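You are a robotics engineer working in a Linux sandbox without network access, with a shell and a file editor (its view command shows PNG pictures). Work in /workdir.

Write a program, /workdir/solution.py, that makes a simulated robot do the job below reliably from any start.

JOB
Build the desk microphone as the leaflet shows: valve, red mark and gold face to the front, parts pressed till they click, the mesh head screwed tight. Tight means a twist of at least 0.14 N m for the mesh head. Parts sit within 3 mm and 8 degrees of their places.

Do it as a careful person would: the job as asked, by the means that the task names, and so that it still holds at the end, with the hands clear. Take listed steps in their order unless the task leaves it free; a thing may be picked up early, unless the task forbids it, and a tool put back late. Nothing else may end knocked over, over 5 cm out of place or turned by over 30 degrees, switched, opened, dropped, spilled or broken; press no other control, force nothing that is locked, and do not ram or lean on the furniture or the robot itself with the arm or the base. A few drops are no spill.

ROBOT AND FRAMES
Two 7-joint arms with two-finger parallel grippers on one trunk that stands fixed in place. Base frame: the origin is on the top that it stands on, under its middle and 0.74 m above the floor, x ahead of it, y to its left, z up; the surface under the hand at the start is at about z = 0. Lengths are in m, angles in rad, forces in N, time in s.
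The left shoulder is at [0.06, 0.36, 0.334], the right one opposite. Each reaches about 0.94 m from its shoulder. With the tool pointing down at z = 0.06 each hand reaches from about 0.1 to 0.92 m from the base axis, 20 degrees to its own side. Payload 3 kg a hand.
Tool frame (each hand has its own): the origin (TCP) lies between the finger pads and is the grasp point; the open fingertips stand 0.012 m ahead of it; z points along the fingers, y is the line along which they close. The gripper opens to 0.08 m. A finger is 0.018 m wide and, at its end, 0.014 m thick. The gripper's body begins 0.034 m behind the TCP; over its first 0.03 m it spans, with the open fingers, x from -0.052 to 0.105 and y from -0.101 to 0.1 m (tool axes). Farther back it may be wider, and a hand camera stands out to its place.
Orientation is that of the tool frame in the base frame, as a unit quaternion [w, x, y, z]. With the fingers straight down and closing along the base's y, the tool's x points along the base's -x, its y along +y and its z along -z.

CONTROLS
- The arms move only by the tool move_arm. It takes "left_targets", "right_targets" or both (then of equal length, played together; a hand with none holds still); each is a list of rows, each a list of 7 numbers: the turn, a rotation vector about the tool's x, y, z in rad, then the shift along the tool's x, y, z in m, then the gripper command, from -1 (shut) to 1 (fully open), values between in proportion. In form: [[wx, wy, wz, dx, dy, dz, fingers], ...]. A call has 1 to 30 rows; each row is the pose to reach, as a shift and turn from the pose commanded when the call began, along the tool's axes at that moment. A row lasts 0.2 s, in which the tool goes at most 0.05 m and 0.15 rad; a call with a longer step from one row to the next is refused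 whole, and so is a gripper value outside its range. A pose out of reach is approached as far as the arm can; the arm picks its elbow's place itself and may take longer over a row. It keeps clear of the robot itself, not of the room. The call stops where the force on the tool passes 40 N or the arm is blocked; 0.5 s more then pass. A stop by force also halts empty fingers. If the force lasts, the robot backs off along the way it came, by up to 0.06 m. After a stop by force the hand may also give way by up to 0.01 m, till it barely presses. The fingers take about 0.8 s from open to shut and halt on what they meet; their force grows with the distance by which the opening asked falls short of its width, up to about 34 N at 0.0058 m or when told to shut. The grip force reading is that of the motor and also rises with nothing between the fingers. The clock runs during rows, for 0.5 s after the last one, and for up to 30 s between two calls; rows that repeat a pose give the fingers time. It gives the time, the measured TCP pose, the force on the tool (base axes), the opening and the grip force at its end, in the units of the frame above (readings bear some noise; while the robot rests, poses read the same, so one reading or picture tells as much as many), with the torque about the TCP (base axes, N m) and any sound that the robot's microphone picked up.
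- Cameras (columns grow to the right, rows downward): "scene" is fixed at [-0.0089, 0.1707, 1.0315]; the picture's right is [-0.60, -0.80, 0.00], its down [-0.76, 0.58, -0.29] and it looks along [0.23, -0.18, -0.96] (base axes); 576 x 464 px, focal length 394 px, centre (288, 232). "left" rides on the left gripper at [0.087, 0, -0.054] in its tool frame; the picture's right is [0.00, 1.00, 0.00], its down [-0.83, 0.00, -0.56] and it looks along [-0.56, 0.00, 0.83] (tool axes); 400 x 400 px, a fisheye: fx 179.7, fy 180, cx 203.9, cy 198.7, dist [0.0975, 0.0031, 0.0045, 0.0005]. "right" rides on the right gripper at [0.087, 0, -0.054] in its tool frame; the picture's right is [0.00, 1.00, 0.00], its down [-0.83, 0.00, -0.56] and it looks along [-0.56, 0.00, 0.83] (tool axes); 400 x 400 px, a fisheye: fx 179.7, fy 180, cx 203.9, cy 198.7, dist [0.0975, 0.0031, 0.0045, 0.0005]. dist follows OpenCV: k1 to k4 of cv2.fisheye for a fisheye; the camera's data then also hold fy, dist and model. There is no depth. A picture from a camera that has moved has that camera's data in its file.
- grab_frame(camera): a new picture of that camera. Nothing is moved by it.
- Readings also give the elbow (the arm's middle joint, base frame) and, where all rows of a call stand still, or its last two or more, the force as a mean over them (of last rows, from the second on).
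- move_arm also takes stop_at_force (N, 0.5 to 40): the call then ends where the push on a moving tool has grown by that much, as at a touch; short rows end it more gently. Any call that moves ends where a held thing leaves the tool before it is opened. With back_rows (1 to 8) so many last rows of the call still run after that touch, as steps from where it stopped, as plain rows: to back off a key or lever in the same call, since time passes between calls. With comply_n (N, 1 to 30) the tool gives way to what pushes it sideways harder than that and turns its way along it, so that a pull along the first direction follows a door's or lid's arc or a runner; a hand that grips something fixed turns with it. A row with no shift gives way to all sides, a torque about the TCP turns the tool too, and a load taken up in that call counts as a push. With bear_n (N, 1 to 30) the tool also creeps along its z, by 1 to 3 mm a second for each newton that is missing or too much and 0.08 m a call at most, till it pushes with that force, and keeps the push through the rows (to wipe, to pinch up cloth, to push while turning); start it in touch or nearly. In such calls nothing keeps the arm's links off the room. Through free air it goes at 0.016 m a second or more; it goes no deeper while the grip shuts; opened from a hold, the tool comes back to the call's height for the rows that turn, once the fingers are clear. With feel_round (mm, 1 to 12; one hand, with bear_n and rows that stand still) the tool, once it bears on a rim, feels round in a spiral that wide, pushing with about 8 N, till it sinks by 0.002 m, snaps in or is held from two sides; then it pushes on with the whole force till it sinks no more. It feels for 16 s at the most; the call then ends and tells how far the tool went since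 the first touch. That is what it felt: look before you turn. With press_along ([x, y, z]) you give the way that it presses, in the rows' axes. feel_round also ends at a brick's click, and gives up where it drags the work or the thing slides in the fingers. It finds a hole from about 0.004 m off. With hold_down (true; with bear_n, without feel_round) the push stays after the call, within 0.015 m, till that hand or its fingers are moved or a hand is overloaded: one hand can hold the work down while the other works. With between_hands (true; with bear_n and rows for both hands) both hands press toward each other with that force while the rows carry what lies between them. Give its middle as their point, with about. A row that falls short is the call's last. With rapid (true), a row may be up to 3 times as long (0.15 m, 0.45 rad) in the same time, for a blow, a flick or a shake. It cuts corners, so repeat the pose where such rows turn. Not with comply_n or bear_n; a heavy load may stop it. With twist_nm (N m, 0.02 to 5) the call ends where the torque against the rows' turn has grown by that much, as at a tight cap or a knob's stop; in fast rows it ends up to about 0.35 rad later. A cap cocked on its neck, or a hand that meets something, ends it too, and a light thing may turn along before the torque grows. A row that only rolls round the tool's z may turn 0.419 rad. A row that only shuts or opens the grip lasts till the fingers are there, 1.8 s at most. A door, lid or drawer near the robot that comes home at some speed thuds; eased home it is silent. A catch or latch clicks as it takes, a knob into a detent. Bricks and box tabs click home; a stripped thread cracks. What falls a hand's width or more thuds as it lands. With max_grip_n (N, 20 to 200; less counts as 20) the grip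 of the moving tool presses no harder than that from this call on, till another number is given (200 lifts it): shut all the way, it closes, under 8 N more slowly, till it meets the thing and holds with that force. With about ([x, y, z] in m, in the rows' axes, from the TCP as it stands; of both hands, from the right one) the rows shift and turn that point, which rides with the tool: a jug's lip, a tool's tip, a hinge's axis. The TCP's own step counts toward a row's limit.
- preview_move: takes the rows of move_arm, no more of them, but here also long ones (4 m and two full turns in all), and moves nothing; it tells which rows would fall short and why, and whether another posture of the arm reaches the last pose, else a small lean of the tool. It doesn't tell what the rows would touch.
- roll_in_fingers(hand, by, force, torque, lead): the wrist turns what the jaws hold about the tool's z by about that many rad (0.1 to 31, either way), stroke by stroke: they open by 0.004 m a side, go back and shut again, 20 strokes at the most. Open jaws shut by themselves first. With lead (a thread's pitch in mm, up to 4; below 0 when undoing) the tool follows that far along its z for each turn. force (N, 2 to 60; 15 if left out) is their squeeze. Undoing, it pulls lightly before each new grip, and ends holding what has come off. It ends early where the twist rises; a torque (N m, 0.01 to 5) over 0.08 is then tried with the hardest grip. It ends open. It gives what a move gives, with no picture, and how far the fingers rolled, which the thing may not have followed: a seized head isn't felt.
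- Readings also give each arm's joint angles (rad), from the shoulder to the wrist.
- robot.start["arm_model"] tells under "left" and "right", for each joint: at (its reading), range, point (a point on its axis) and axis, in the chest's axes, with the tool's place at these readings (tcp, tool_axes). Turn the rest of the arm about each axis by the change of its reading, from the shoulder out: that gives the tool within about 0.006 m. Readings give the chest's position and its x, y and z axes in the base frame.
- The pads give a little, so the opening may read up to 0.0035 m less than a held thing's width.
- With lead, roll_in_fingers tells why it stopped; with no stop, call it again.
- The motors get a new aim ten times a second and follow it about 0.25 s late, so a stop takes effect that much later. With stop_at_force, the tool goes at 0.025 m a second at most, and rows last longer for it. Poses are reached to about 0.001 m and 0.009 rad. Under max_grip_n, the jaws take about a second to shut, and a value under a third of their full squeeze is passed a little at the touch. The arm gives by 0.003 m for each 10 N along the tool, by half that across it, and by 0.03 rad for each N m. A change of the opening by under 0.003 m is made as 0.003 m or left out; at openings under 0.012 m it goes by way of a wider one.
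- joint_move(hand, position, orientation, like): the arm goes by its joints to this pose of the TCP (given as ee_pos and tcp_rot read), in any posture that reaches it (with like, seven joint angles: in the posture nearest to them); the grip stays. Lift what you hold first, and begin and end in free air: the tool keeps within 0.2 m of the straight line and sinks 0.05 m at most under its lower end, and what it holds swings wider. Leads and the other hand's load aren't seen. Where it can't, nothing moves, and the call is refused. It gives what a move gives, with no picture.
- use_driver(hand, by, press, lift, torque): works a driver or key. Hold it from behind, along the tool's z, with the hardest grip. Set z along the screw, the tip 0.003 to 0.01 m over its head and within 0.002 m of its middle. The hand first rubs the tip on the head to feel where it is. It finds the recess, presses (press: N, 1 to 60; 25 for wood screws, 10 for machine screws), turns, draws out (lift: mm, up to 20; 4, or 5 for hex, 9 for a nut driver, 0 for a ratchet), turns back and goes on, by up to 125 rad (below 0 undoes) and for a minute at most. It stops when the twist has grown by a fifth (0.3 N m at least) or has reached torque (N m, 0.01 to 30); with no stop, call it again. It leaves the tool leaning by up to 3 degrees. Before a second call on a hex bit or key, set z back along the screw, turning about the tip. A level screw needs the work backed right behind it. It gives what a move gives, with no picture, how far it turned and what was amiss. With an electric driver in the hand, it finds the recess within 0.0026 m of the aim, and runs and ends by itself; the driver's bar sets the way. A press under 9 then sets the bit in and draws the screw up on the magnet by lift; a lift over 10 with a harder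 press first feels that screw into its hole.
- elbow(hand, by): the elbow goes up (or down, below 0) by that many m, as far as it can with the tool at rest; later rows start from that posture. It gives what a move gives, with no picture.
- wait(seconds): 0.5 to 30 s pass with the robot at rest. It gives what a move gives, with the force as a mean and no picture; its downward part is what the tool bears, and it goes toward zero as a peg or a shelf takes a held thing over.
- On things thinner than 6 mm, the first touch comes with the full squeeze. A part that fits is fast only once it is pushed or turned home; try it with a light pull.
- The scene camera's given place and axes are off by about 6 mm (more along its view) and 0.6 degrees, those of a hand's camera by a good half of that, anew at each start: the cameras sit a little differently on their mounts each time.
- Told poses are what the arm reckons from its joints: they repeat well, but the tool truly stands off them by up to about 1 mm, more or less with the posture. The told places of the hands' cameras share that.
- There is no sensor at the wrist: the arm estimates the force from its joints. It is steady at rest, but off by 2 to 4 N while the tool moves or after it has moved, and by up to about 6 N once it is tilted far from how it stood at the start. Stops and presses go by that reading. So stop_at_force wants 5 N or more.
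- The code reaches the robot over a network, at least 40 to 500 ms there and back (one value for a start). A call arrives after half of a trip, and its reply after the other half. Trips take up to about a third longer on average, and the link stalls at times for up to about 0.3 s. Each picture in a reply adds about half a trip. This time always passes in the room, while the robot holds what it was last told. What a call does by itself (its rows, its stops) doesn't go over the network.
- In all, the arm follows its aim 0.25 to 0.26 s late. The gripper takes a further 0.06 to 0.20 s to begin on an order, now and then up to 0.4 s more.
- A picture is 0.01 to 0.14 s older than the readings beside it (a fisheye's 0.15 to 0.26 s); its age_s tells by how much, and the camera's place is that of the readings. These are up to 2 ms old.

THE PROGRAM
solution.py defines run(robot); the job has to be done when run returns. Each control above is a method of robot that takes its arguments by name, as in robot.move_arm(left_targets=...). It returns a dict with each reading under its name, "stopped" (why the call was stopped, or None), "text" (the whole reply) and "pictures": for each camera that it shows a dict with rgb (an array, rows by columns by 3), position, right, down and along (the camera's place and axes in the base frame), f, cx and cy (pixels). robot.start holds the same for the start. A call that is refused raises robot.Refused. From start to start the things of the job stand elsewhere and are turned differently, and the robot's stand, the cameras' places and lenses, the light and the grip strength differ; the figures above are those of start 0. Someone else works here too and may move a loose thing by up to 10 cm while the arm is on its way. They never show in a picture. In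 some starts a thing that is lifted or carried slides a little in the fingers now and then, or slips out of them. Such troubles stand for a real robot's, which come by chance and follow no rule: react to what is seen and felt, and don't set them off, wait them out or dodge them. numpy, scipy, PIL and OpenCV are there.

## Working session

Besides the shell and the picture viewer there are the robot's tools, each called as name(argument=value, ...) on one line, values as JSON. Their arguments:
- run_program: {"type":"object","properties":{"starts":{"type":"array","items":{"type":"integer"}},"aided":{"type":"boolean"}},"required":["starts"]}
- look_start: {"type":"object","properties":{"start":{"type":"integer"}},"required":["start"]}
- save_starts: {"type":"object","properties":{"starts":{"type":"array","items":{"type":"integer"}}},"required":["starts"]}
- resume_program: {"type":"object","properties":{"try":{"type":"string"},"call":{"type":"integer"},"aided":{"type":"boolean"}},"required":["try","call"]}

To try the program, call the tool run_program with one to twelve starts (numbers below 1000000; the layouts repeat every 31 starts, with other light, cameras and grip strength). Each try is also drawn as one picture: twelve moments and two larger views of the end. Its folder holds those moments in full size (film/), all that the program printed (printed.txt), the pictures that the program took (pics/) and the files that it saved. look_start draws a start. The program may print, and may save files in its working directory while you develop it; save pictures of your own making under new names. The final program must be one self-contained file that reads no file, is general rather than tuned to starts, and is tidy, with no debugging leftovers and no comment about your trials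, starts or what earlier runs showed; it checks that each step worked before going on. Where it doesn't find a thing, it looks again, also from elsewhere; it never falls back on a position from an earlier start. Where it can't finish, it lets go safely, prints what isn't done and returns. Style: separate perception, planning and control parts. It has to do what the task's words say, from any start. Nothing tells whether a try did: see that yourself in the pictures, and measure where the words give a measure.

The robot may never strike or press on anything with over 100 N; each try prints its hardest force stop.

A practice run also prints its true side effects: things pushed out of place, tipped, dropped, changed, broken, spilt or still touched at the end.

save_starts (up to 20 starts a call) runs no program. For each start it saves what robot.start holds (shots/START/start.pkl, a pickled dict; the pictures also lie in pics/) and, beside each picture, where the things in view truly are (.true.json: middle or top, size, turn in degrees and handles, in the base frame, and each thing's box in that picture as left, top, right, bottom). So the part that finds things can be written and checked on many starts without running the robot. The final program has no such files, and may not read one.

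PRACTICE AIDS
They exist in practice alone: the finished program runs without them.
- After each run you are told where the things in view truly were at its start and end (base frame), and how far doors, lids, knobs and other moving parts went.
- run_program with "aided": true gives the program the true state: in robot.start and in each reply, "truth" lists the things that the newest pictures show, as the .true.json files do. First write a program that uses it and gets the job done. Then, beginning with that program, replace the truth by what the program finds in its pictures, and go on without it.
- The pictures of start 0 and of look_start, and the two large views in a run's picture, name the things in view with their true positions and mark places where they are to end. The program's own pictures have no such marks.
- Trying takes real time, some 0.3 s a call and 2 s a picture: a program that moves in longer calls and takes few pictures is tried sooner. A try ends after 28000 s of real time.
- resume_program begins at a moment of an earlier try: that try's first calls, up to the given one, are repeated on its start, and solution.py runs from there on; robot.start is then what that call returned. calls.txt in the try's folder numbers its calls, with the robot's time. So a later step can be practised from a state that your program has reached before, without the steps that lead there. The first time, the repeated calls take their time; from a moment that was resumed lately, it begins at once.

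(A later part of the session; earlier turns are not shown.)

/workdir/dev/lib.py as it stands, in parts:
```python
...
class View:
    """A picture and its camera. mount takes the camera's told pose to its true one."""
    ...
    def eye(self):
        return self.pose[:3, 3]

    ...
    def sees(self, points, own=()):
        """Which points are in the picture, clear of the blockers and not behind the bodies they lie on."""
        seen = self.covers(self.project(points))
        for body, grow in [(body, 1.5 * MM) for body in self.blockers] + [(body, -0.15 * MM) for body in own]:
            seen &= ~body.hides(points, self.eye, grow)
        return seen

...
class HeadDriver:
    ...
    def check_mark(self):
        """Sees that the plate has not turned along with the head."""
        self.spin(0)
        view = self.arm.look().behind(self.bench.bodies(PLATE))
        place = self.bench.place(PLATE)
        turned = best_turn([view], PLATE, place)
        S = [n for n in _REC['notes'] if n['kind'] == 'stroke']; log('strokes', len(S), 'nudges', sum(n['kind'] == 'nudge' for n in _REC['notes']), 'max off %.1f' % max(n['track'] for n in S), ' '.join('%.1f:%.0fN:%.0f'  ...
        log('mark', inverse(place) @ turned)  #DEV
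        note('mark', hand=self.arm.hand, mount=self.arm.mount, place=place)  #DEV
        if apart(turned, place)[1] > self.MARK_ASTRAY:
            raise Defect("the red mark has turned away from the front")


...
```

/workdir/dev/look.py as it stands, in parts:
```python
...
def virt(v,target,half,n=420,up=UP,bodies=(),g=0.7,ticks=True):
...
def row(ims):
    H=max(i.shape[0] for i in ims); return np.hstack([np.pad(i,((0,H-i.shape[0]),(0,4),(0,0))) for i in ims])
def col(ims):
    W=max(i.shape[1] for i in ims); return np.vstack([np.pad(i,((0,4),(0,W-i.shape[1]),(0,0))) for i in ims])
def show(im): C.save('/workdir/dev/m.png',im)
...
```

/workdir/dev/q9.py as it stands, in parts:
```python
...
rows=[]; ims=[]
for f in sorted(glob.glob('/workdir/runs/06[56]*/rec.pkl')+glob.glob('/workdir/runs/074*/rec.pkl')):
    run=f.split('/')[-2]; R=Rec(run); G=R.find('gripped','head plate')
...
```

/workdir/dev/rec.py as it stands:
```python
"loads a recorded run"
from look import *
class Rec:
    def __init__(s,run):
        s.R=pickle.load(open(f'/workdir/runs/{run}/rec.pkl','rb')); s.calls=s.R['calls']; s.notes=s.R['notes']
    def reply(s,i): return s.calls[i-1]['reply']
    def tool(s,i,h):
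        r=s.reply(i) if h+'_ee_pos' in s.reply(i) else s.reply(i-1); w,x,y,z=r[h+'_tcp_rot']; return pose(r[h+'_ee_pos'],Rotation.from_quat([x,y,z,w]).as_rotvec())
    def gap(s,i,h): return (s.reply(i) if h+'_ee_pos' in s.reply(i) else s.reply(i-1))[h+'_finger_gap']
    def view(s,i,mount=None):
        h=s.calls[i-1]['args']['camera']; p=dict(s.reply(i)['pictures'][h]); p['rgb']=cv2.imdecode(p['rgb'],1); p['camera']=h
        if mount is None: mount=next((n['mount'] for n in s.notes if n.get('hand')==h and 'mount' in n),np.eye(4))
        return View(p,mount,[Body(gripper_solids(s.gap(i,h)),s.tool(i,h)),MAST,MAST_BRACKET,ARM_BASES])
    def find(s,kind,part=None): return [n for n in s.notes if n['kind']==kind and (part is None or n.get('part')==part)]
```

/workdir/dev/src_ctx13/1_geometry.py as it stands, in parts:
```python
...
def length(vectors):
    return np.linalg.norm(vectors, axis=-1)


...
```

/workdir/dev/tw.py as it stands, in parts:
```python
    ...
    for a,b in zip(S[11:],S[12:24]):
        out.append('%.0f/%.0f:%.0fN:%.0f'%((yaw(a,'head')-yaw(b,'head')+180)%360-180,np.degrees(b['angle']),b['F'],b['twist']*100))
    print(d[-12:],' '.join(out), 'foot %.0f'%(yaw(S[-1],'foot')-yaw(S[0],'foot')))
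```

run_program(starts=[169,170,171,172,173,174,175,176,177,178,179,180])

```text
start 169: the program ran to its end; ended at 1191 s after 816 calls; force stops 0; side effects: none; picture: runs/083_start169/film.png
truly, at the start (base frame, m): microphone foot middle [0.236, -0.081, 0.025], turned -88.0 degrees; damper ring middle [0.134, 0.077, 0.005], turned -62.0 degrees; green amplifier board middle [0.32, -0.21, 0.036], turned -90.0 degrees; body sleeve middle [0.112, 0.165, 0.035], turned -68.0 degrees; transformer can middle [0.347, 0.025, 0.016], turned -106.0 degrees; microphone frame middle [0.093, -0.09, 0.041], turned -65.0 degrees; glass valve middle [0.315, -0.275, 0.038], turned -90.0 degrees; head plate middle [0.202, -0.273, 0.011], turned -96.0 degrees; gold capsule middle [0.315, -0.33, 0.037], turned -90.0 degrees; mesh head middle [0.213, 0.172, 0.032], turned -118.0 degrees; cream knob middle [0.309, 0.082, 0.009], turned -121.0 degrees; cream knob middle [0.358, 0.182, 0.009], turned -98.0 degrees; pop screen middle [0.315, -0.405, 0.091], turned -90.0 degrees; microphone leaflet middle [0.552, -0.066, 0.133], turned -104.0 degrees
truly, at the end (base frame, m): microphone foot middle [0.236, -0.081, 0.025], turned -88.0 degrees; damper ring middle [0.247, -0.081, 0.033], turned -58.0 degrees; body sleeve middle [0.247, -0.081, 0.091], turned -81.0 degrees; transformer can middle [0.272, -0.026, 0.045], turned -133.0 degrees; microphone frame middle [0.248, -0.081, 0.079], turned -88.0 degrees; head plate middle [0.248, -0.081, 0.131], turned -88.0 degrees; mesh head middle [0.248, -0.081, 0.167], turned -131.0 degrees; cream knob middle [0.198, -0.137, 0.039], turned -135.0 degrees; cream knob middle [0.194, -0.029, 0.039],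 turned -96.0 degrees; pop screen middle [0.189, -0.083, 0.115], turned -88.0 degrees
Trying again: no longer in its place: transformer can.
The mesh head is tight: it bore 0.19 N m.
The microphone is built.

start 170: the program ran to its end; ended at 1226 s after 802 calls; force stops 0; side effects: none; picture: runs/083_start170/film.png
truly, at the start (base frame, m): microphone foot middle [0.289, -0.113, 0.025], turned -98.0 degrees; damper ring middle [0.263, 0.036, 0.005], turned -79.0 degrees; green amplifier board middle [0.32, -0.26, 0.036], turned -90.0 degrees; body sleeve middle [0.171, 0.221, 0.035], turned -96.0 degrees; transformer can middle [0.353, 0.047, 0.016], turned -65.0 degrees; microphone frame middle [0.237, -0.255, 0.041], turned -106.0 degrees; glass valve middle [0.315, -0.325, 0.038], turned -90.0 degrees; head plate middle [0.202, -0.384, 0.011], turned -124.0 degrees; gold capsule middle [0.315, -0.38, 0.037], turned -90.0 degrees; mesh head middle [0.181, 0.123, 0.032], turned -100.0 degrees; cream knob middle [0.341, 0.096, 0.009], turned -63.0 degrees; cream knob middle [0.301, 0.177, 0.009], turned -107.0 degrees; pop screen middle [0.315, -0.455, 0.091], turned -90.0 degrees; microphone leaflet middle [0.516, -0.092, 0.133], turned -87.0 degrees
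truly, at the end (base frame, m): microphone foot middle [0.289, -0.113, 0.025], turned -98.0 degrees; damper ring middle [0.301, -0.114, 0.033], turned -116.0 degrees; body sleeve middle [0.301, -0.115, 0.091], turned -134.0 degrees; transformer can middle [0.334, -0.064, 0.045], turned -103.0 degrees; microphone frame middle [0.301, -0.115, 0.079], turned -98.0 degrees; head plate middle [0.301, -0.115, 0.131], turned -96.0 degrees; mesh head middle [0.301, -0.115, 0.167], turned -114.0 degrees; cream knob middle [0.242, -0.161, 0.039], turned -116.0 degrees; cream knob middle [0.256, -0.054, 0.039], turned -114.0 degrees; pop screen middle [0.242, -0.107, 0.115], turned -97.0 degrees
The mesh head is tight: it bore 0.16 N m.
The microphone is built.

start 171: the program ran to its end; ended at 973 s after 763 calls; force stops 0; side effects: none; picture: runs/083_start171/film.png
truly, at the start (base frame, m): microphone foot middle [0.285, -0.06, 0.025], turned -78.0 degrees; damper ring middle [0.105, -0.012, 0.005], turned -69.0 degrees; green amplifier board middle [0.32, -0.21, 0.036], turned -90.0 degrees; body sleeve middle [0.115, 0.215, 0.035], turned -95.0 degrees; transformer can middle [0.335, 0.086, 0.016], turned -85.0 degrees; microphone frame middle [0.117, -0.197, 0.041], turned -80.0 degrees; glass valve middle [0.315, -0.275, 0.038], turned -90.0 degrees; head plate middle [0.233, -0.323, 0.011], turned -80.0 degrees; gold capsule middle [0.315, -0.33, 0.037], turned -90.0 degrees; mesh head middle [0.107, 0.095, 0.032], turned -94.0 degrees; cream knob middle [0.396, 0.129, 0.009], turned -84.0 degrees; cream knob middle [0.182, 0.207, 0.009], turned -114.0 degrees; pop screen middle [0.315, -0.405, 0.091], turned -90.0 degrees; microphone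 leaflet middle [0.548, 0.014, 0.133], turned -84.0 degrees
truly, at the end (base frame, m): microphone foot middle [0.285, -0.059, 0.025], turned -78.0 degrees; damper ring middle [0.297, -0.057, 0.033], turned -57.0 degrees; body sleeve middle [0.297, -0.057, 0.091], turned -68.0 degrees; transformer can middle [0.311, 0.001, 0.045], turned -89.0 degrees; microphone frame middle [0.297, -0.057, 0.079], turned -77.0 degrees; head plate middle [0.297, -0.057, 0.131], turned -76.0 degrees; mesh head middle [0.297, -0.057, 0.167], turned -52.0 degrees; cream knob middle [0.235, -0.015, 0.039], turned -147.0 degrees; cream knob middle [0.257, -0.12, 0.039], turned -73.0 degrees; pop screen middle [0.239, -0.069, 0.115], turned -78.0 degrees
The mesh head is tight: it bore 0.17 N m.
Trying again: neither hand can get at the right knob.
The microphone is built.

start 172: the program ran to its end; ended at 1148 s after 798 calls; force stops 0; side effects: none; picture: runs/083_start172/film.png
truly, at the start (base frame, m): microphone foot middle [0.302, -0.116, 0.025], turned -74.0 degrees; damper ring middle [0.161, -0.071, 0.005], turned -69.0 degrees; green amplifier board middle [0.32, -0.26, 0.036], turned -90.0 degrees; body sleeve middle [0.141, 0.217, 0.035], turned -75.0 degrees; transformer can middle [0.323, 0.009, 0.016], turned -100.0 degrees; microphone frame middle [0.169, -0.272, 0.041], turned -83.0 degrees; glass valve middle [0.315, -0.325, 0.038], turned -90.0 degrees; head plate middle [0.191, -0.361, 0.011], turned -74.0 degrees; gold capsule middle [0.315, -0.38, 0.037], turned -90.0 degrees; mesh head middle [0.107, 0.036, 0.032], turned -127.0 degrees; cream knob middle [0.243, 0.032, 0.009], turned -83.0 degrees; cream knob middle [0.187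, 0.055, 0.009], turned -103.0 degrees; pop screen middle [0.315, -0.455, 0.091], turned -90.0 degrees; microphone leaflet middle [0.593, 0.051, 0.133], turned -94.0 degrees
truly, at the end (base frame, m): microphone foot middle [0.302, -0.116, 0.025], turned -74.0 degrees; damper ring middle [0.314, -0.113, 0.033], turned -53.0 degrees; body sleeve middle [0.314, -0.112, 0.091], turned -119.0 degrees; transformer can middle [0.324, -0.053, 0.045], turned -115.0 degrees; microphone frame middle [0.314, -0.112, 0.079], turned -74.0 degrees; head plate middle [0.314, -0.112, 0.131], turned -75.0 degrees; mesh head middle [0.314, -0.112, 0.167], turned -127.0 degrees; cream knob middle [0.249, -0.075, 0.039], turned -53.0 degrees; cream knob middle [0.279, -0.179, 0.039], turned -102.0 degrees; pop screen middle [0.257, -0.128, 0.115], turned -74.0 degrees
Trying again: the left arm did not get through: the robot refused the move.
The mesh head is tight: it bore 0.26 N m.
The microphone is built.

start 173: the program ran to its end; ended at 1023 s after 805 calls; force stops 0; side effects: none; picture: runs/083_start173/film.png
truly, at the start (base frame, m): microphone foot middle [0.296, -0.011, 0.025], turned -68.0 degrees; damper ring middle [0.138, 0.115, 0.005], turned -98.0 degrees; green amplifier board middle [0.32, -0.16, 0.036], turned -90.0 degrees; body sleeve middle [0.308, 0.333, 0.035], turned -100.0 degrees; transformer can middle [0.391, 0.133, 0.016], turned -78.0 degrees; microphone frame middle [0.131, -0.134, 0.041], turned -126.0 degrees; glass valve middle [0.315, -0.225, 0.038], turned -90.0 degrees; head plate middle [0.133, -0.249, 0.011], turned -105.0 degrees; gold capsule middle [0.315, -0.28, 0.037], turned -90.0 degrees; mesh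 head middle [0.149, 0.213, 0.032], turned -122.0 degrees; cream knob middle [0.389, 0.194, 0.009], turned -127.0 degrees; cream knob middle [0.188, 0.297, 0.009], turned -89.0 degrees; pop screen middle [0.315, -0.355, 0.091], turned -90.0 degrees; microphone leaflet middle [0.56, 0.038, 0.133], turned -95.0 degrees
truly, at the end (base frame, m): microphone foot middle [0.296, -0.011, 0.025], turned -68.0 degrees; damper ring middle [0.307, -0.007, 0.033], turned -90.0 degrees; body sleeve middle [0.307, -0.007, 0.091], turned -154.0 degrees; transformer can middle [0.311, 0.053, 0.045], turned -85.0 degrees; microphone frame middle [0.307, -0.006, 0.079], turned -68.0 degrees; head plate middle [0.307, -0.006, 0.131], turned -69.0 degrees; mesh head middle [0.307, -0.006, 0.167], turned -129.0 degrees; cream knob middle [0.239, 0.024, 0.039], turned -130.0 degrees; cream knob middle [0.279, -0.076, 0.039], turned -111.0 degrees; pop screen middle [0.252, -0.028, 0.115], turned -68.0 degrees
The mesh head is tight: it bore 0.22 N m.
The microphone is built.

start 174: the program ran to its end; ended at 1006 s after 785 calls; force stops 0; side effects: none; picture: runs/083_start174/film.png
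truly, at the start (base frame, m): microphone foot middle [0.302, -0.034, 0.025], turned -91.0 degrees; damper ring middle [0.171, -0.014, 0.005], turned -122.0 degrees; green amplifier board middle [0.32, -0.21, 0.036], turned -90.0 degrees; body sleeve middle [0.101, 0.136, 0.035], turned -127.0 degrees; transformer can middle [0.332, 0.115, 0.016], turned -92.0 degrees; microphone frame middle [0.206, -0.208, 0.041], turned -79.0 degrees; glass valve middle [0.315, -0.275, 0.038], turned -90.0 degrees; head plate middle [0.109, -0.211, 0.011], turned -61.0 degrees; gold capsule middle [0.315, -0.33, 0.037], turned -90.0 degrees; mesh head middle [0.238, 0.178, 0.032], turned -94.0 degrees; cream knob middle [0.375, 0.16, 0.009], turned -119.0 degrees; cream knob middle [0.353, 0.226, 0.009], turned -99.0 degrees; pop screen middle [0.315, -0.405, 0.091], turned -90.0 degrees; microphone leaflet middle [0.568, 0.134, 0.133], turned -89.0 degrees
truly, at the end (base frame, m): microphone foot middle [0.302, -0.034, 0.025], turned -91.0 degrees; damper ring middle [0.314, -0.034, 0.033], turned -108.0 degrees; body sleeve middle [0.314, -0.034, 0.091], turned -127.0 degrees; transformer can middle [0.341, 0.02, 0.045], turned -93.0 degrees; microphone frame middle [0.314, -0.034, 0.079], turned -90.0 degrees; head plate middle [0.314, -0.034, 0.131], turned -90.0 degrees; mesh head middle [0.314, -0.034, 0.167], turned -109.0 degrees; cream knob middle [0.263, 0.02, 0.039], turned -104.0 degrees; cream knob middle [0.262, -0.088, 0.039], turned -148.0 degrees; pop screen middle [0.255, -0.034, 0.115], turned -91.0 degrees
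The mesh head is tight: it bore 0.17 N m.
The microphone is built.

start 175: the program ran to its end; ended at 1230 s after 515 calls; force stops 0; side effects: none; picture: runs/083_start175/film.png
truly, at the start (base frame, m): microphone foot middle [0.239, -0.06, 0.025], turned -74.0 degrees; damper ring middle [0.186, 0.08, 0.005], turned -92.0 degrees; green amplifier board middle [0.32, -0.21, 0.036], turned -90.0 degrees; body sleeve middle [0.143, 0.203, 0.035], turned -99.0 degrees; transformer can middle [0.333, 0.064, 0.016], turned -86.0 degrees; microphone frame middle [0.131, -0.197, 0.041], turned -82.0 degrees; glass valve middle [0.315, -0.275, 0.038], turned -90.0 degrees; head plate middle [0.262, -0.326, 0.011], turned -90.0 degrees; gold capsule middle [0.315, -0.33, 0.037], turned -90.0 degrees; mesh head middle [0.228, 0.173, 0.032], turned -120.0 degrees; cream knob middle [0.267, 0.1, 0.009], turned -100.0 degrees; cream knob middle [0.176, 0.261, 0.009], turned -84.0 degrees; pop screen middle [0.315, -0.405, 0.091], turned -90.0 degrees; microphone leaflet middle [0.545, 0.046, 0.133], turned -87.0 degrees
truly, at the end (base frame, m): microphone foot middle [0.239, -0.06, 0.025], turned -74.0 degrees; damper ring middle [0.251, -0.056, 0.033], turned -105.0 degrees; body sleeve middle [0.251, -0.057, 0.091], turned -128.0 degrees; transformer can middle [0.261, 0.003, 0.045], turned -85.0 degrees; microphone frame middle [0.251, -0.056, 0.079], turned -74.0 degrees; head plate middle [0.251, -0.056, 0.131], turned -73.0 degrees; gold capsule middle [0.409, -0.329, 0.006], turned -65.0 degrees; mesh head middle [0.228, 0.173, 0.032], turned -120.0 degrees; cream knob middle [0.267, 0.1, 0.009], turned -100.0 degrees; cream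 knob middle [0.176, 0.261, 0.009], turned -84.0 degrees; pop screen middle [0.315, -0.405, 0.091], turned -90.0 degrees
Trying again: the gold capsule slipped out of the fingers.
Trying again: not to be seen: gold capsule.
Trying again: not to be seen: gold capsule.
Stopped: nowhere to be found: gold capsule. Not done: fit the gold capsule, fit the mesh head, screw the mesh head tight, fit the left knob, fit the right knob, fit the pop screen.

start 176: the program ran to its end; ended at 1040 s after 811 calls; force stops 0; side effects: none; picture: runs/083_start176/film.png
truly, at the start (base frame, m): microphone foot middle [0.219, -0.074, 0.025], turned -99.0 degrees; damper ring middle [0.24, 0.057, 0.005], turned -90.0 degrees; green amplifier board middle [0.32, -0.21, 0.036], turned -90.0 degrees; body sleeve middle [0.102, 0.19, 0.035], turned -105.0 degrees; transformer can middle [0.361, 0.052, 0.016], turned -115.0 degrees; microphone frame middle [0.194, -0.212, 0.041], turned -56.0 degrees; glass valve middle [0.315, -0.275, 0.038], turned -90.0 degrees; head plate middle [0.234, -0.325, 0.011], turned -62.0 degrees; gold capsule middle [0.315, -0.33, 0.037], turned -90.0 degrees; mesh head middle [0.201, 0.185, 0.032], turned -79.0 degrees; cream knob middle [0.309, 0.051, 0.009], turned -106.0 degrees; cream knob middle [0.272, 0.163, 0.009], turned -125.0 degrees; pop screen middle [0.315, -0.405, 0.091], turned -90.0 degrees; microphone leaflet middle [0.548, -0.016, 0.133], turned -103.0 degrees
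truly, at the end (base frame, m): microphone foot middle [0.219, -0.074, 0.025], turned -98.0 degrees; damper ring middle [0.231, -0.076, 0.033], turned -99.0 degrees; body sleeve middle [0.231, -0.076, 0.091], turned -26.0 degrees; transformer can middle [0.264, -0.026, 0.045], turned -123.0 degrees; microphone frame middle [0.231, -0.075, 0.079], turned -98.0 degrees; head plate middle [0.231, -0.075, 0.131], turned -99.0 degrees; mesh head middle [0.231, -0.075, 0.167], turned -88.0 degrees; cream knob middle [0.187, -0.014, 0.039], turned -99.0 degrees; cream knob middle [0.172, -0.121, 0.039], turned -179.0 degrees; pop screen middle [0.172, -0.067, 0.115], turned -98.0 degrees
The mesh head is tight: it bore 0.32 N m.
The microphone is built.

start 177: the program ran to its end; ended at 1018 s after 824 calls; force stops 0; side effects: none; picture: runs/083_start177/film.png
truly, at the start (base frame, m): microphone foot middle [0.302, -0.056, 0.025], turned -94.0 degrees; damper ring middle [0.138, -0.026, 0.005], turned -121.0 degrees; green amplifier board middle [0.32, -0.21, 0.036], turned -90.0 degrees; body sleeve middle [0.202, 0.293, 0.035], turned -115.0 degrees; transformer can middle [0.416, 0.052, 0.016], turned -104.0 degrees; microphone frame middle [0.118, -0.185, 0.041], turned -118.0 degrees; glass valve middle [0.315, -0.275, 0.038], turned -90.0 degrees; head plate middle [0.195, -0.286, 0.011], turned -110.0 degrees; gold capsule middle [0.315, -0.33, 0.037], turned -90.0 degrees; mesh head middle [0.179, 0.201, 0.032], turned -72.0 degrees; cream knob middle [0.322, 0.069, 0.009], turned -101.0 degrees; cream knob middle [0.356, 0.243, 0.009], turned -110.0 degrees; pop screen middle [0.315, -0.405, 0.091], turned -90.0 degrees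; microphone leaflet middle [0.584, 0.027, 0.133], turned -88.0 degrees
truly, at the end (base frame, m): microphone foot middle [0.302, -0.056, 0.025], turned -94.0 degrees; damper ring middle [0.314, -0.057, 0.033], turned -110.0 degrees; body sleeve middle [0.315, -0.057, 0.091], turned -120.0 degrees; transformer can middle [0.344, -0.005, 0.045], turned -94.0 degrees; microphone frame middle [0.314, -0.057, 0.079], turned -94.0 degrees; head plate middle [0.314, -0.057, 0.131], turned -96.0 degrees; mesh head middle [0.314, -0.057, 0.167], turned -91.0 degrees; cream knob middle [0.266, 0.001, 0.039], turned -105.0 degrees; cream knob middle [0.259, -0.107, 0.039], turned -158.0 degrees; pop screen middle [0.256, -0.052, 0.115], turned -94.0 degrees
Trying again: no longer in its place: frame.
The mesh head is tight: it bore 0.21 N m.
The microphone is built.

start 178: the program ran to its end; ended at 1006 s after 763 calls; force stops 0; side effects: none; picture: runs/083_start178/film.png
truly, at the start (base frame, m): microphone foot middle [0.237, -0.061, 0.025], turned -95.0 degrees; damper ring middle [0.218, 0.067, 0.005], turned -105.0 degrees; green amplifier board middle [0.32, -0.21, 0.036], turned -90.0 degrees; body sleeve middle [0.215, 0.268, 0.035], turned -70.0 degrees; transformer can middle [0.311, 0.098, 0.016], turned -67.0 degrees; microphone frame middle [0.132, -0.207, 0.041], turned -77.0 degrees; glass valve middle [0.315, -0.275, 0.038], turned -90.0 degrees; head plate middle [0.24, -0.279, 0.011], turned -113.0 degrees; gold capsule middle [0.315, -0.33, 0.037], turned -90.0 degrees; mesh head middle [0.189, 0.181, 0.032], turned -112.0 degrees; cream knob middle [0.288, 0.149, 0.009], turned -86.0 degrees; cream knob middle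 [0.309, 0.239, 0.009], turned -64.0 degrees; pop screen middle [0.315, -0.405, 0.091], turned -90.0 degrees; microphone leaflet middle [0.527, 0.12, 0.133], turned -105.0 degrees
truly, at the end (base frame, m): microphone foot middle [0.237, -0.061, 0.025], turned -95.0 degrees; damper ring middle [0.249, -0.062, 0.033], turned -125.0 degrees; body sleeve middle [0.25, -0.062, 0.091], turned -90.0 degrees; transformer can middle [0.28, -0.011, 0.045], turned -72.0 degrees; microphone frame middle [0.249, -0.062, 0.079], turned -95.0 degrees; head plate middle [0.249, -0.062, 0.131], turned -95.0 degrees; mesh head middle [0.249, -0.062, 0.167], turned -132.0 degrees; cream knob middle [0.202, -0.004, 0.039], turned -76.0 degrees; cream knob middle [0.193, -0.112, 0.039], turned -115.0 degrees; pop screen middle [0.19, -0.057, 0.115], turned -95.0 degrees
The mesh head is tight: it bore 0.20 N m.
The microphone is built.

start 179: the program ran to its end; ended at 1025 s after 784 calls; force stops 0; side effects: none; picture: runs/083_start179/film.png
truly, at the start (base frame, m): microphone foot middle [0.279, -0.06, 0.025], turned -79.0 degrees; damper ring middle [0.244, 0.133, 0.005], turned -90.0 degrees; green amplifier board middle [0.32, -0.21, 0.036], turned -90.0 degrees; body sleeve middle [0.11, 0.131, 0.035], turned -88.0 degrees; transformer can middle [0.331, 0.07, 0.016], turned -106.0 degrees; microphone frame middle [0.108, -0.092, 0.041], turned -103.0 degrees; glass valve middle [0.315, -0.275, 0.038], turned -90.0 degrees; head plate middle [0.209, -0.207, 0.011], turned -60.0 degrees; gold capsule middle [0.315, -0.33, 0.037], turned -90.0 degrees; mesh head middle [0.241, 0.205, 0.032], turned -85.0 degrees; cream knob middle [0.256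, 0.077, 0.009], turned -115.0 degrees; cream knob middle [0.338, 0.178, 0.009], turned -98.0 degrees; pop screen middle [0.315, -0.405, 0.091], turned -90.0 degrees; microphone leaflet middle [0.526, 0.081, 0.133], turned -103.0 degrees
truly, at the end (base frame, m): microphone foot middle [0.279, -0.06, 0.025], turned -79.0 degrees; damper ring middle [0.29, -0.058, 0.033], turned -4.0 degrees; body sleeve middle [0.291, -0.057, 0.091], turned -92.0 degrees; transformer can middle [0.305, 0.001, 0.045], turned -109.0 degrees; microphone frame middle [0.291, -0.057, 0.079], turned -79.0 degrees; head plate middle [0.291, -0.057, 0.131], turned -79.0 degrees; mesh head middle [0.291, -0.057, 0.167], turned -103.0 degrees; cream knob middle [0.229, -0.015, 0.039], turned -105.0 degrees; cream knob middle [0.25, -0.121, 0.039], turned -162.0 degrees; pop screen middle [0.233, -0.069, 0.115], turned -79.0 degrees
The mesh head is tight: it bore 0.23 N m.
The microphone is built.

start 180: the program ran to its end; ended at 1287 s after 809 calls; force stops 0; side effects: none; picture: runs/083_start180/film.png
truly, at the start (base frame, m): microphone foot middle [0.265, -0.094, 0.025], turned -84.0 degrees; damper ring middle [0.093, -0.064, 0.005], turned -88.0 degrees; green amplifier board middle [0.32, -0.26, 0.036], turned -90.0 degrees; body sleeve middle [0.173, 0.254, 0.035], turned -122.0 degrees; transformer can middle [0.432, -0.089, 0.016], turned -79.0 degrees; microphone frame middle [0.098, -0.224, 0.041], turned -108.0 degrees; glass valve middle [0.315, -0.325, 0.038], turned -90.0 degrees; head plate middle [0.197, -0.348, 0.011], turned -92.0 degrees; gold capsule middle [0.315, -0.38, 0.037], turned -90.0 degrees; mesh head middle [0.114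, 0.048, 0.032], turned -95.0 degrees; cream knob middle [0.295, 0.06, 0.009], turned -98.0 degrees; cream knob middle [0.244, 0.19, 0.009], turned -72.0 degrees; pop screen middle [0.315, -0.455, 0.091], turned -90.0 degrees; microphone leaflet middle [0.589, -0.058, 0.133], turned -95.0 degrees
truly, at the end (base frame, m): microphone foot middle [0.265, -0.094, 0.025], turned -84.0 degrees; damper ring middle [0.276, -0.093, 0.033], turned -67.0 degrees; body sleeve middle [0.277, -0.093, 0.091], turned -41.0 degrees; transformer can middle [0.297, -0.037, 0.045], turned -58.0 degrees; microphone frame middle [0.277, -0.093, 0.079], turned -84.0 degrees; head plate middle [0.277, -0.093, 0.131], turned -83.0 degrees; mesh head middle [0.277, -0.093, 0.167], turned -89.0 degrees; cream knob middle [0.231, -0.152, 0.039], turned -122.0 degrees; cream knob middle [0.219, -0.045, 0.039], turned -65.0 degrees; pop screen middle [0.218, -0.099, 0.115], turned -84.0 degrees
Trying again: the left arm did not get through: the robot refused the move.
The mesh head is tight: it bore 0.20 N m.
The microphone is built.
```

```bash
cd /workdir/dev; cat > q17.py <<'EOF'
from rec import *
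import glob,re
free=[]
for f in sorted(glob.glob('/workdir/runs/07[46]*/rec.pkl')+glob.glob('/workdir/runs/06[56]*/rec.pkl')):
    run=f.split('/')[-2]; R=Rec(run); S=R.find('stroke')
    if len(S)<8: continue
    free+=[n['twist'] for n in S if n['turned']<18.25]
    T=[n for n in S if n['turned']>18.25]
    print(run[-3:],' '.join('%.0fN:%.0f'%(n['F'],n['twist']*100) for n in T), '|', S[-1]['truth'])
print(len(free),np.mean(free),np.std(free))
EOF
python q17.py
```

```text
122 14N:0 9N:12 17N:21 12N:20 |  foot -94.0/0/0 plate -96.0/120/0  head -127.0/135/0
133 13N:2 12N:12 12N:21 9N:19 |  foot -92.0/0/0 plate -92.0/120/0  head -130.0/135/0
135 10N:0 12N:12 10N:20 7N:13 13N:18 12N:20 |  foot -99.0/0/0 plate -97.0/120/0  head -98.0/135/0
136 11N:5 11N:9 11N:8 13N:8 14N:39 13N:38 |  foot -102.0/0/0 plate -105.0/120/0  head -98.0/135/0
116 13N:3 9N:8 16N:19 9N:27 |  foot -95.0/0/0 plate -95.0/120/0  head -132.0/135/0
117 7N:1 13N:14 9N:19 11N:30 |  foot -79.0/0/0 plate -82.0/120/0  head -97.0/135/0
122 5N:0 13N:9 10N:19 10N:9 11N:17 13N:19 13N:19 |  foot -94.0/0/0 plate -96.0/120/0  head -144.0/135/0
124 10N:2 12N:15 10N:16 9N:17 12N:21 |  foot -102.0/0/0 plate -102.0/120/0  head -79.0/135/0
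125 12N:3 11N:13 11N:19 9N:18 9N:15 13N:16 13N:11 9N:8 12N:34 9N:15 9N:7 9N:20 9N:14 9N:14 9N:11 9N:13 9N:13 9N:12 8N:12 9N:11 9N:19 9N:17 9N:12 9N:11 13N:11 8N:5 9N:21 9N:13 9N:15 9N:8 9N:19 8N:14 9N:9 10N:10 9N:12 9N:14 12N:21 9N:13 9N:15 9N:9 9N:13 9N:13 9N:12 9N:16 9N:14 9N:12 12N:15 9N:12 9N:13 10N:14 9N:12 9N:6 10N:20 8N:13 8N:14 8N:10 9N:8 10N:26 9N:11 9N:13 9N:10 9N:17 9N:16 12N:18 9N:8 9N:20 9N:11 9N:18 9N:10 9N:11 9N:10 9N:13 9N:11 8N:12 9N:12 9N:11 9N:12 9N:6 9N:25 9N:14 9N:10 9N:15 12N:18 9N:14 9N:14 9N:8 10N:28 9N:12 9N:17 9N:13 9N:11 9N:13 9N:12 9N:13 9N:14 12N:15 9N:13 9N:11 9N:12 8N:15 9N:17 9N:12 9N:17 13N:15 9N:13 9N:14 9N:12 |  foot -102.0/0/0 plate -103.0/120/0  head -121.0/135/0
126 5N:2 13N:6 9N:25 12N:17 |  foot -112.0/0/0 plate -112.0/120/0  head -94.0/135/0
127 6N:0 12N:13 11N:5 12N:21 13N:17 |  foot -70.0/0/0 plate -71.0/120/0  head -84.0/135/0
129 11N:0 10N:10 12N:11 9N:25 9N:22 |  foot -109.0/0/0 plate -109.0/120/0  head -125.0/135/0
130 14N:-2 10N:6 10N:22 10N:21 |  foot -96.0/0/0 plate -96.0/120/0  head -64.0/135/0
132 13N:1 10N:7 11N:25 10N:20 |  foot -96.0/0/0 plate -96.0/120/0  head -130.0/135/0
138 13N:12 10N:16 14N:15 11N:14 8N:7 10N:26 |  foot -88.0/0/0 plate -91.0/120/0  head -130.0/135/0
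139 13N:2 10N:13 13N:17 9N:30 10N:24 |  foot -98.0/0/0 plate -98.0/120/0  head 66.0/135/0
140 12N:3 10N:-7 12N:17 10N:21 |  foot -77.0/0/0 plate -76.0/120/0  head 178.0/135/0
141 10N:6 14N:14 10N:10 10N:19 12N:12 14N:29 14N:15 |  foot -74.0/0/0 plate -74.0/120/0  head -52.0/135/0
143 13N:6 13N:9 13N:17 8N:25 9N:14 13N:20 |  foot -90.0/0/0 plate -93.0/120/0  head -110.0/135/0
144 12N:3 9N:9 15N:20 12N:22 8N:17 |  foot -74.0/0/0 plate -75.0/120/0  head -135.0/135/0
145 10N:-3 10N:10 10N:15 13N:18 10N:26 |  foot -98.0/0/0 plate -98.0/120/0  head -87.0/135/0
146 13N:3 10N:-1 13N:25 9N:24 9N:7 11N:38 |  foot -94.0/0/0 plate -96.0/120/0  head -92.0/135/0
147 13N:1 7N:12 13N:18 14N:24 11N:15 9N:19 |  foot -95.0/0/0 plate -96.0/120/0  head -132.0/135/0
148 8N:0 11N:13 10N:17 10N:14 12N:25 14N:26 |  foot -79.0/0/0 plate -80.0/120/0  head -104.0/135/0
149 10N:3 13N:-4 9N:24 9N:13 11N:28 12N:14 11N:7 10N:37 |  foot -84.0/0/0 plate -83.0/120/0  head -90.0/135/0
150 14N:-2 10N:9 12N:15 10N:17 10N:14 9N:13 9N:11 9N:15 9N:17 |  foot -104.0/0/0 plate -106.0/120/0  head -99.0/135/0
151 10N:2 12N:10 10N:14 7N:13 11N:11 12N:12 16N:36 12N:6 11N:21 12N:26 |  foot -100.0/0/0 plate -102.0/120/0  head -126.0/135/0
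152 12N:3 10N:9 13N:22 9N:25 9N:27 |  foot -85.0/0/0 plate -90.0/120/0  head -101.0/135/0
153 12N:1 9N:8 12N:23 9N:24 9N:23 |  foot -95.0/0/0 plate -96.0/120/0  head -131.0/135/0
154 11N:5 10N:23 11N:18 11N:23 |  foot -72.0/0/0 plate -73.0/120/0  head -75.0/135/0
155 8N:2 10N:13 8N:10 10N:15 13N:25 13N:25 |  foot -102.0/0/0 plate -102.0/120/0  head -82.0/135/0
156 8N:-1 14N:8 8N:16 14N:26 10N:29 |  foot -102.0/0/0 plate -103.0/120/0  head -131.0/135/0
157 10N:1 13N:12 10N:4 9N:24 13N:27 14N:11 14N:33 |  foot -112.0/0/0 plate -114.0/120/0  head -94.0/135/0
158 21N:2 16N:7 17N:24 10N:13 10N:6 11N:26 11N:7 10N:23 |  foot -70.0/0/0 plate -70.0/120/0  head -98.0/135/0
410 -0.0031463414634146343 0.029451954240191425
```

```bash
cd /workdir; ls runs/083_start175/pics | grep png | sed -n '68,92p' | tr '\n' ' '; sed -n '335,372p' runs/083_start175/calls.txt | tr '\n' ';'
```

```text
426_left.png 430_left.png 433_left.png 438_left.png 442_left.png 448_right.png 454_left.png 464_right.png 467_right.png 473_left.png 476_left.png 480_left.png 486_right.png 489_right.png 493_right.png 496_right.png 499_right.png 506_left.png 510_left.png 513_left.png 517_left.png 520_left.png 527_right.png 536_left.png 542_right.png 335 608.3 s move_arm;336 609.9 s move_arm;337 611.4 s wait;338 612.0 s grab_frame;339 615.2 s move_arm;340 616.4 s move_arm;341 618.5 s move_arm;342 619.9 s move_arm;343 621.1 s move_arm;344 622.4 s move_arm;345 623.6 s move_arm;346 624.9 s move_arm;347 626.0 s move_arm;348 627.4 s move_arm;349 629.3 s move_arm;350 631.0 s move_arm;351 632.5 s wait;352 632.9 s grab_frame;353 635.0 s move_arm;354 637.4 s joint_move;355 639.6 s joint_move;356 641.1 s wait;357 641.7 s grab_frame;358 645.1 s joint_move;359 646.5 s joint_move;360 648.1 s wait;361 648.6 s grab_frame;362 650.2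 s move_arm;363 652.4 s move_arm;364 653.9 s wait;365 654.5 s grab_frame;366 656.4 s move_arm;367 658.1 s move_arm;368 659.6 s move_arm;369 661.3 s move_arm;370 663.3 s joint_move;371 664.8 s wait;372 665.3 s grab_frame;
```

```bash
cd /workdir/dev; cat > q18.py <<'EOF'
from rec import *
import glob,re
def yaws(R,i):
    T={t['name']:t for t in R.reply(i).get('truth') or []}
    return T['mesh head']['yaw']-T['head plate']['yaw']
P=[]
for f in sorted(glob.glob('/workdir/runs/07[46]*/rec.pkl')+glob.glob('/workdir/runs/06[56]*/rec.pkl')):
    run=f.split('/')[-2]; R=Rec(run); S=R.find('stroke')
    if len(S)<8: continue
    a=R.find('after','mesh head')[-1]['call']
    try: y0=yaws(R,a); T=[(n,(y0-yaws(R,n['call'])+180)%360-180) for n in S if n['turned']>18.1][:11]
    except KeyError: continue
    print(run[-3:],' '.join('%.0f:%.0fN:%.0f'%(d,n['F'],n['twist']*100) for n,d in T))
EOF
python q18.py
```

```text
122 -37:8N:3 -25:14N:0 -14:9N:12 -9:17N:21 -4:12N:20
133 -36:12N:0 -25:13N:2 -14:12N:12 -9:12N:21 -4:9N:19
135 -38:12N:-14 -26:10N:0 -15:12N:12 -10:10N:20 -5:7N:13 -1:13N:18 0:12N:20
136 -37:10N:-3 -26:11N:5 -14:11N:9 -9:11N:8 0:13N:8 0:14N:39 0:13N:38
116 -37:8N:1 -26:13N:3 -15:9N:8 -3:16N:19 0:9N:27
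117 -38:12N:-4 -27:7N:1 -16:13N:14 -10:9N:19 -7:11N:30
122 -38:14N:-2 -26:5N:0 -16:13N:9 -11:10N:19 -8:10N:9 -2:11N:17 0:13N:19 0:13N:19
124 -38:12N:-3 -27:10N:2 -16:12N:15 -10:10N:16 -7:9N:17 -2:12N:21
125 -37:11N:2 -26:12N:3 -14:11N:13 -9:11N:19 -3:9N:18 -2:9N:15 0:13N:16 0:13N:11 0:9N:8 0:12N:34 0:9N:15
126 -38:13N:0 -27:5N:2 -16:13N:6 -5:9N:25 0:12N:17
127 -38:12N:2 -26:6N:0 -15:12N:13 -11:11N:5 0:12N:21 0:13N:17
129 -38:11N:2 -27:11N:0 -16:10N:10 -10:12N:11 -5:9N:25 -4:9N:22
130 -40:11N:3 -29:14N:-2 -17:10N:6 -6:10N:22 -1:10N:21
132 -38:10N:3 -27:13N:1 -16:10N:7 -5:11N:25 0:10N:20
138 -39:11N:6 -27:13N:12 -21:10N:16 -16:14N:15 -10:11N:14 -5:8N:7 0:10N:26
139 -37:10N:-1 -26:13N:2 -14:10N:13 -9:13N:17 -4:9N:30 0:10N:24
140 -39:12N:21 -33:12N:3 -22:10N:-7 -10:12N:17 -5:10N:21
141 -38:11N:7 -27:10N:6 -16:14N:14 -10:10N:10 -6:10N:19 -1:12N:12 0:14N:29 0:14N:15
143 -38:11N:1 -26:13N:6 -15:13N:9 -10:13N:17 -5:8N:25 -3:9N:14 0:13N:20
144 -39:11N:2 -28:12N:3 -17:9N:9 -11:15N:20 -6:12N:22 -1:8N:17
145 -39:10N:5 -28:10N:-3 -17:10N:10 -12:10N:15 -6:13N:18 -1:10N:26
146 -37:10N:2 -26:13N:3 -15:10N:-1 -4:13N:25 -3:9N:24 -1:9N:7 1:11N:38
147 -38:6N:-2 -26:13N:1 -16:7N:12 -10:13N:18 -5:14N:24 0:11N:15 0:9N:19
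148 -38:12N:1 -27:8N:0 -16:11N:13 -10:10N:17 -7:10N:14 -2:12N:25 0:14N:26
149 -37:12N:-1 -25:10N:3 -14:13N:-4 -3:9N:24 0:9N:13 0:11N:28 0:12N:14 0:11N:7 0:10N:37
150 -37:11N:4 -25:14N:-2 -14:10N:9 -9:12N:15 -3:10N:17 -1:10N:14 0:9N:13 0:9N:11 0:9N:15 0:9N:17
151 -39:12N:-1 -28:10N:2 -17:12N:10 -11:10N:14 -9:7N:13 -6:11N:11 -1:12N:12 0:16N:36 0:12N:6 0:11N:21 0:12N:26
152 -36:10N:-3 -25:12N:3 -14:10N:9 -9:13N:22 -4:9N:25 -1:9N:27
153 -39:9N:-1 -28:12N:1 -17:9N:8 -6:12N:23 -1:9N:24 0:9N:23
154 -38:11N:-1 -27:11N:5 -16:10N:23 -10:11N:18 -5:11N:23
155 -38:13N:-12 -26:8N:2 -15:10N:13 -10:8N:10 -6:10N:15 -1:13N:25 0:13N:25
156 -39:10N:0 -27:8N:-1 -16:14N:8 -7:8N:16 -1:14N:26 0:10N:29
157 -41:13N:5 -30:10N:1 -19:13N:12 -13:10N:4 -5:9N:24 0:13N:27 0:14N:11 0:14N:33
158 -37:21N:-2 -26:21N:2 -15:16N:7 -4:17N:24 -3:10N:13 -3:10N:6 0:11N:26 0:11N:7 0:10N:23
```

```bash
cd /workdir/dev; cat > q19.py <<'EOF'
from look import *
import glob,json,os
from PIL import Image
def load(f):
    j=json.load(open(f[:-4]+'.json')); j['rgb']=np.array(Image.open(f).convert('RGB')); j['camera']=f.split('_')[-1][:-4]
    for k in('position','right','down','along'): j[k]=np.array(j[k])
    return View(j,np.eye(4),[])
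if __name__=='__main__':
    fs=sorted(glob.glob('/workdir/runs/083_start175/pics/*.png')); c=np.array([0.409,-0.329,0.006]); V=[]
    for f in fs[56:]:
        if 'scene' in f: continue
        v=load(f)
        if v.sees(c[None])[0]: V.append((length(v.eye-c),os.path.basename(f),v))
    print([(n,round(d,2)) for d,n,v in V])
    late=[x for x in V if int(x[1][:3])>420]; late.sort(key=lambda x:x[0])
    show(col([row([virt(v,c,0.06,300) for d,n,v in late[k:k+4]]) for k in (0,4)]))
EOF
python q19.py; cat ../src/1_geometry.py | sed -n 60,225p
```

```text
[('355_left.png', np.float64(0.18)), ('365_left.png', np.float64(0.18)), ('373_left.png', np.float64(0.38)), ('387_left.png', np.float64(0.39)), ('401_left.png', np.float64(0.39)), ('407_left.png', np.float64(0.2)), ('411_left.png', np.float64(0.18)), ('415_left.png', np.float64(0.15)), ('422_left.png', np.float64(0.23)), ('426_left.png', np.float64(0.21)), ('454_left.png', np.float64(0.23)), ('473_left.png', np.float64(0.28)), ('480_left.png', np.float64(0.32)), ('513_left.png', np.float64(0.2)), ('520_left.png', np.float64(0.19)), ('527_right.png', np.float64(0.67)), ('569_left.png', np.float64(0.24))]
    x, y, _ = carried(matrix, UP * height)
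    return standing(x, y, yaw_of(matrix), matrix[2, 3])


def wrapped(angle):
    return (angle + math.pi) % (2 * math.pi) - math.pi


def length(vectors):
    return np.linalg.norm(vectors, axis=-1)


def unit(vectors):
    return vectors / (length(vectors)[..., None] + 1e-12)


def excess_distance(excess):
    """Signed distance from a solid, given how far points lie beyond each pair of its faces."""
    return length(np.maximum(excess, 0)) + np.minimum(excess.max(-1), 0)


def slab_span(start, step, half):
    """The stretch of the lines start + t * step that lies within +-half."""
    step = np.where(np.abs(step) < 1e-12, 1e-12, step)
    ends = (-half - start) / step, (half - start) / step
    return np.minimum(*ends), np.maximum(*ends)


def circle_span(start, step, radius):
    """The stretch of the plane lines start + t * step that lies within a circle."""
    a = (step ** 2).sum(-1) + 1e-18
    middle = -(start * step).sum(-1) / a
    square = middle ** 2 - ((start ** 2).sum(-1) - radius ** 2) / a
    half = np.sqrt(np.maximum(square, 0))
    return middle - half, middle + half


class Solid:
    def moved(self, change):
        solid = copy.copy(self)
        solid.pose = change @ self.pose
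        return solid


class Round(Solid):
    """A cylinder or tube from z0 to z1 along the z of its frame, its top rim rounded by bevel.

    show names the edges that pictures show well: t top rim, b bottom rim, s sides, h upper rim
    of the hole. With o, only those stretches of the rims count that lie on the outline.
    """

    def __init__(self, x, y, z0, z1, radius, hole=0, bevel=0, show="", frame=np.eye(4)):
        self.pose = frame @ pose((x * MM, y * MM, (z0 + z1) / 2 * MM))
        self.half, self.radius, self.hole = (z1 - z0) / 2 * MM, radius * MM, hole * MM
        self.bevel, self.show = bevel * MM, show
        self.extent = np.array([self.radius, self.radius, self.half])

    def distance(self, points):
        points = (points - self.pose[:3, 3]) @ self.pose[:3, :3]
        reach = np.hypot(points[..., 0], points[..., 1]) - self.radius
        return excess_distance(np.stack([reach, np.abs(points[..., 2]) - self.half], -1))

    def hides(self, points, eye, grow):
        start = (points - self.pose[:3, 3]) @ self.pose[:3, :3]
        step = (eye - points) @ self.pose[:3, :3]
        grow -= 0.3 * self.bevel
        near, far = circle_span(start[:, :2], step[:, :2], self.radius + grow)
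        low, high = slab_span(start[:, 2], step[:, 2], max(self.half + grow, 0))
        near, far = np.maximum(np.maximum(near, low), 0), np.minimum(np.minimum(far, high), 1)
        if not self.hole:
            return near < far
        hole_near, hole_far = circle_span(start[:, :2], step[:, :2], self.hole - grow)
        return (near < far) & ((near < hole_near) | (far > hole_far))

    def edges(self, eye, spacing):
        """Points on the edges as seen from eye, and the edges' directions there."""
        eye = (eye - self.pose[:3, 3]) @ self.pose[:3, :3]
        points, directions = [np.zeros((0, 3))], [np.zeros((0, 3))]
        rims = {"t": (1, self.radius, self.bevel), "b": (-1, self.radius, 0), "h": (1, self.hole, 0)}
        for end, radius, bevel in (rims[name] for name in self.show if name in rims):
            angle = np.linspace(0, 2 * math.pi, max(12, int(2 * math.pi * radius / spacing)), endpoint=False)
            radial = np.stack([np.cos(angle), np.sin(angle), 0 * angle], 1)
            core, along = radial * (radius - bevel) + UP * end * (self.half - bevel), np.cross(UP, radial)
            outward = unit(np.cross(along, eye - core))
            outward *= np.sign((outward * (radial + UP * end)).sum(1))[:, None]
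            kept = ((outward * radial).sum(1) > 0) & (outward[:, 2] * end > 0) | ("o" not in self.show)
            points.append((core + outward * bevel)[kept])
            directions.append(along[kept])
        if "s" in self.show and length(eye[:2]) > 1.2 * self.radius:
            heights = (spread(self.half - self.bevel / 2, spacing) - self.bevel / 2)[:, None] * UP
            for side in (1, -1):
                angle = math.atan2(eye[1], eye[0]) + side * math.acos(self.radius / length(eye[:2]))
                points.append(heights + self.radius * np.array([math.cos(angle), math.sin(angle), 0]))
                directions.append(np.tile(UP, (len(heights), 1)))
        return carried(self.pose, np.vstack(points)), np.vstack(directions) @ self.pose[:3, :3].T


class Block(Solid):
    """A box of given depth (x) and width (y) from z0 to z1, its edges rounded by bevel.

    show names the edges that pictures show well: t top, b bottom, s upright ones.
    With o, only those of them count that lie on the box's outline.
    """

    def __init__(self, x, y, z0, z1, depth, width, bevel=0, show="", frame=np.eye(4)):
        self.pose = frame @ pose((x * MM, y * MM, (z0 + z1) / 2 * MM))
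        self.half, self.bevel, self.show = np.array([depth, width, z1 - z0]) / 2 * MM, bevel * MM, show
        self.extent = self.half

    def distance(self, points):
        return excess_distance(np.abs((points - self.pose[:3, 3]) @ self.pose[:3, :3]) - self.half)

    def hides(self, points, eye, grow):
        start = (points - self.pose[:3, 3]) @ self.pose[:3, :3]
        half = np.maximum(self.half + grow - 0.3 * self.bevel, 0)
        near, far = slab_span(start, (eye - points) @ self.pose[:3, :3], half)
        return np.maximum(near.max(1), 0) < np.minimum(far.min(1), 1)

    def edges(self, eye, spacing):
        """Points on the edges as seen from eye, and the edges' directions there."""
        eye = (eye - self.pose[:3, 3]) @ self.pose[:3, :3]
        core = self.half - self.bevel
        points, directions = [np.zeros((0, 3))], [np.zeros((0, 3))]
        for along, (a, b) in enumerate(((1, 2), (0, 2), (0, 1))):
            for side_a, side_b in ((1, 1), (1, -1), (-1, 1), (-1, -1)):
                faces_seen = int(side_a * eye[a] > self.half[a]) + int(side_b * eye[b] > self.half[b])
                name = "s" if along == 2 else "t" if side_b > 0 else "b"
                if name not in self.show or faces_seen == 0 or ("o" in self.show and faces_seen == 2):
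                    continue
                direction = np.eye(3)[along]
                line = spread(core[along], spacing)[:, None] * direction
                line[:, a], line[:, b] = side_a * core[a], side_b * core[b]
                outward = unit(np.cross(direction, eye - line))
                outward *= np.sign(outward[:, a] * side_a + outward[:, b] * side_b)[:, None]
                points.append(line + outward * self.bevel)
                directions.append(np.tile(direction, (len(line), 1)))
        return carried(self.pose, np.vstack(points)), np.vstack(directions) @ self.pose[:3, :3].T


def spread(half, spacing):
    """Evenly spaced places within +-half that keep away from both ends."""
    count = max(1, round(2 * half / spacing))
    return np.linspace(-half, half, count + 2)[1:-1]


@dataclass
class Body:
    """Solids that move together."""
    solids: list
    pose: np.ndarray = field(default_factory=lambda: np.eye(4))

    def distance(self, points):
        points = carried(inverse(self.pose), points)
        return np.min([solid.distance(points) for solid in self.solids], 0)

    def bounds(self):
        """The lowest and the highest corner of a box around the body, in the outer axes."""
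        poses = [self.pose @ solid.pose for solid in self.solids]
        middles = np.array([place[:3, 3] for place in poses])
        halves = np.array([np.abs(place[:3, :3]) @ solid.extent for place, solid in zip(poses, self.solids)])
        return (middles - halves).min(0), (middles + halves).max(0)

    def hides(self, points, eye, grow):
        into = inverse(self.pose)
        points, eye = carried(into, points), carried(into, eye)
        return np.any([solid.hides(points, eye, grow) for solid in self.solids], 0)
```

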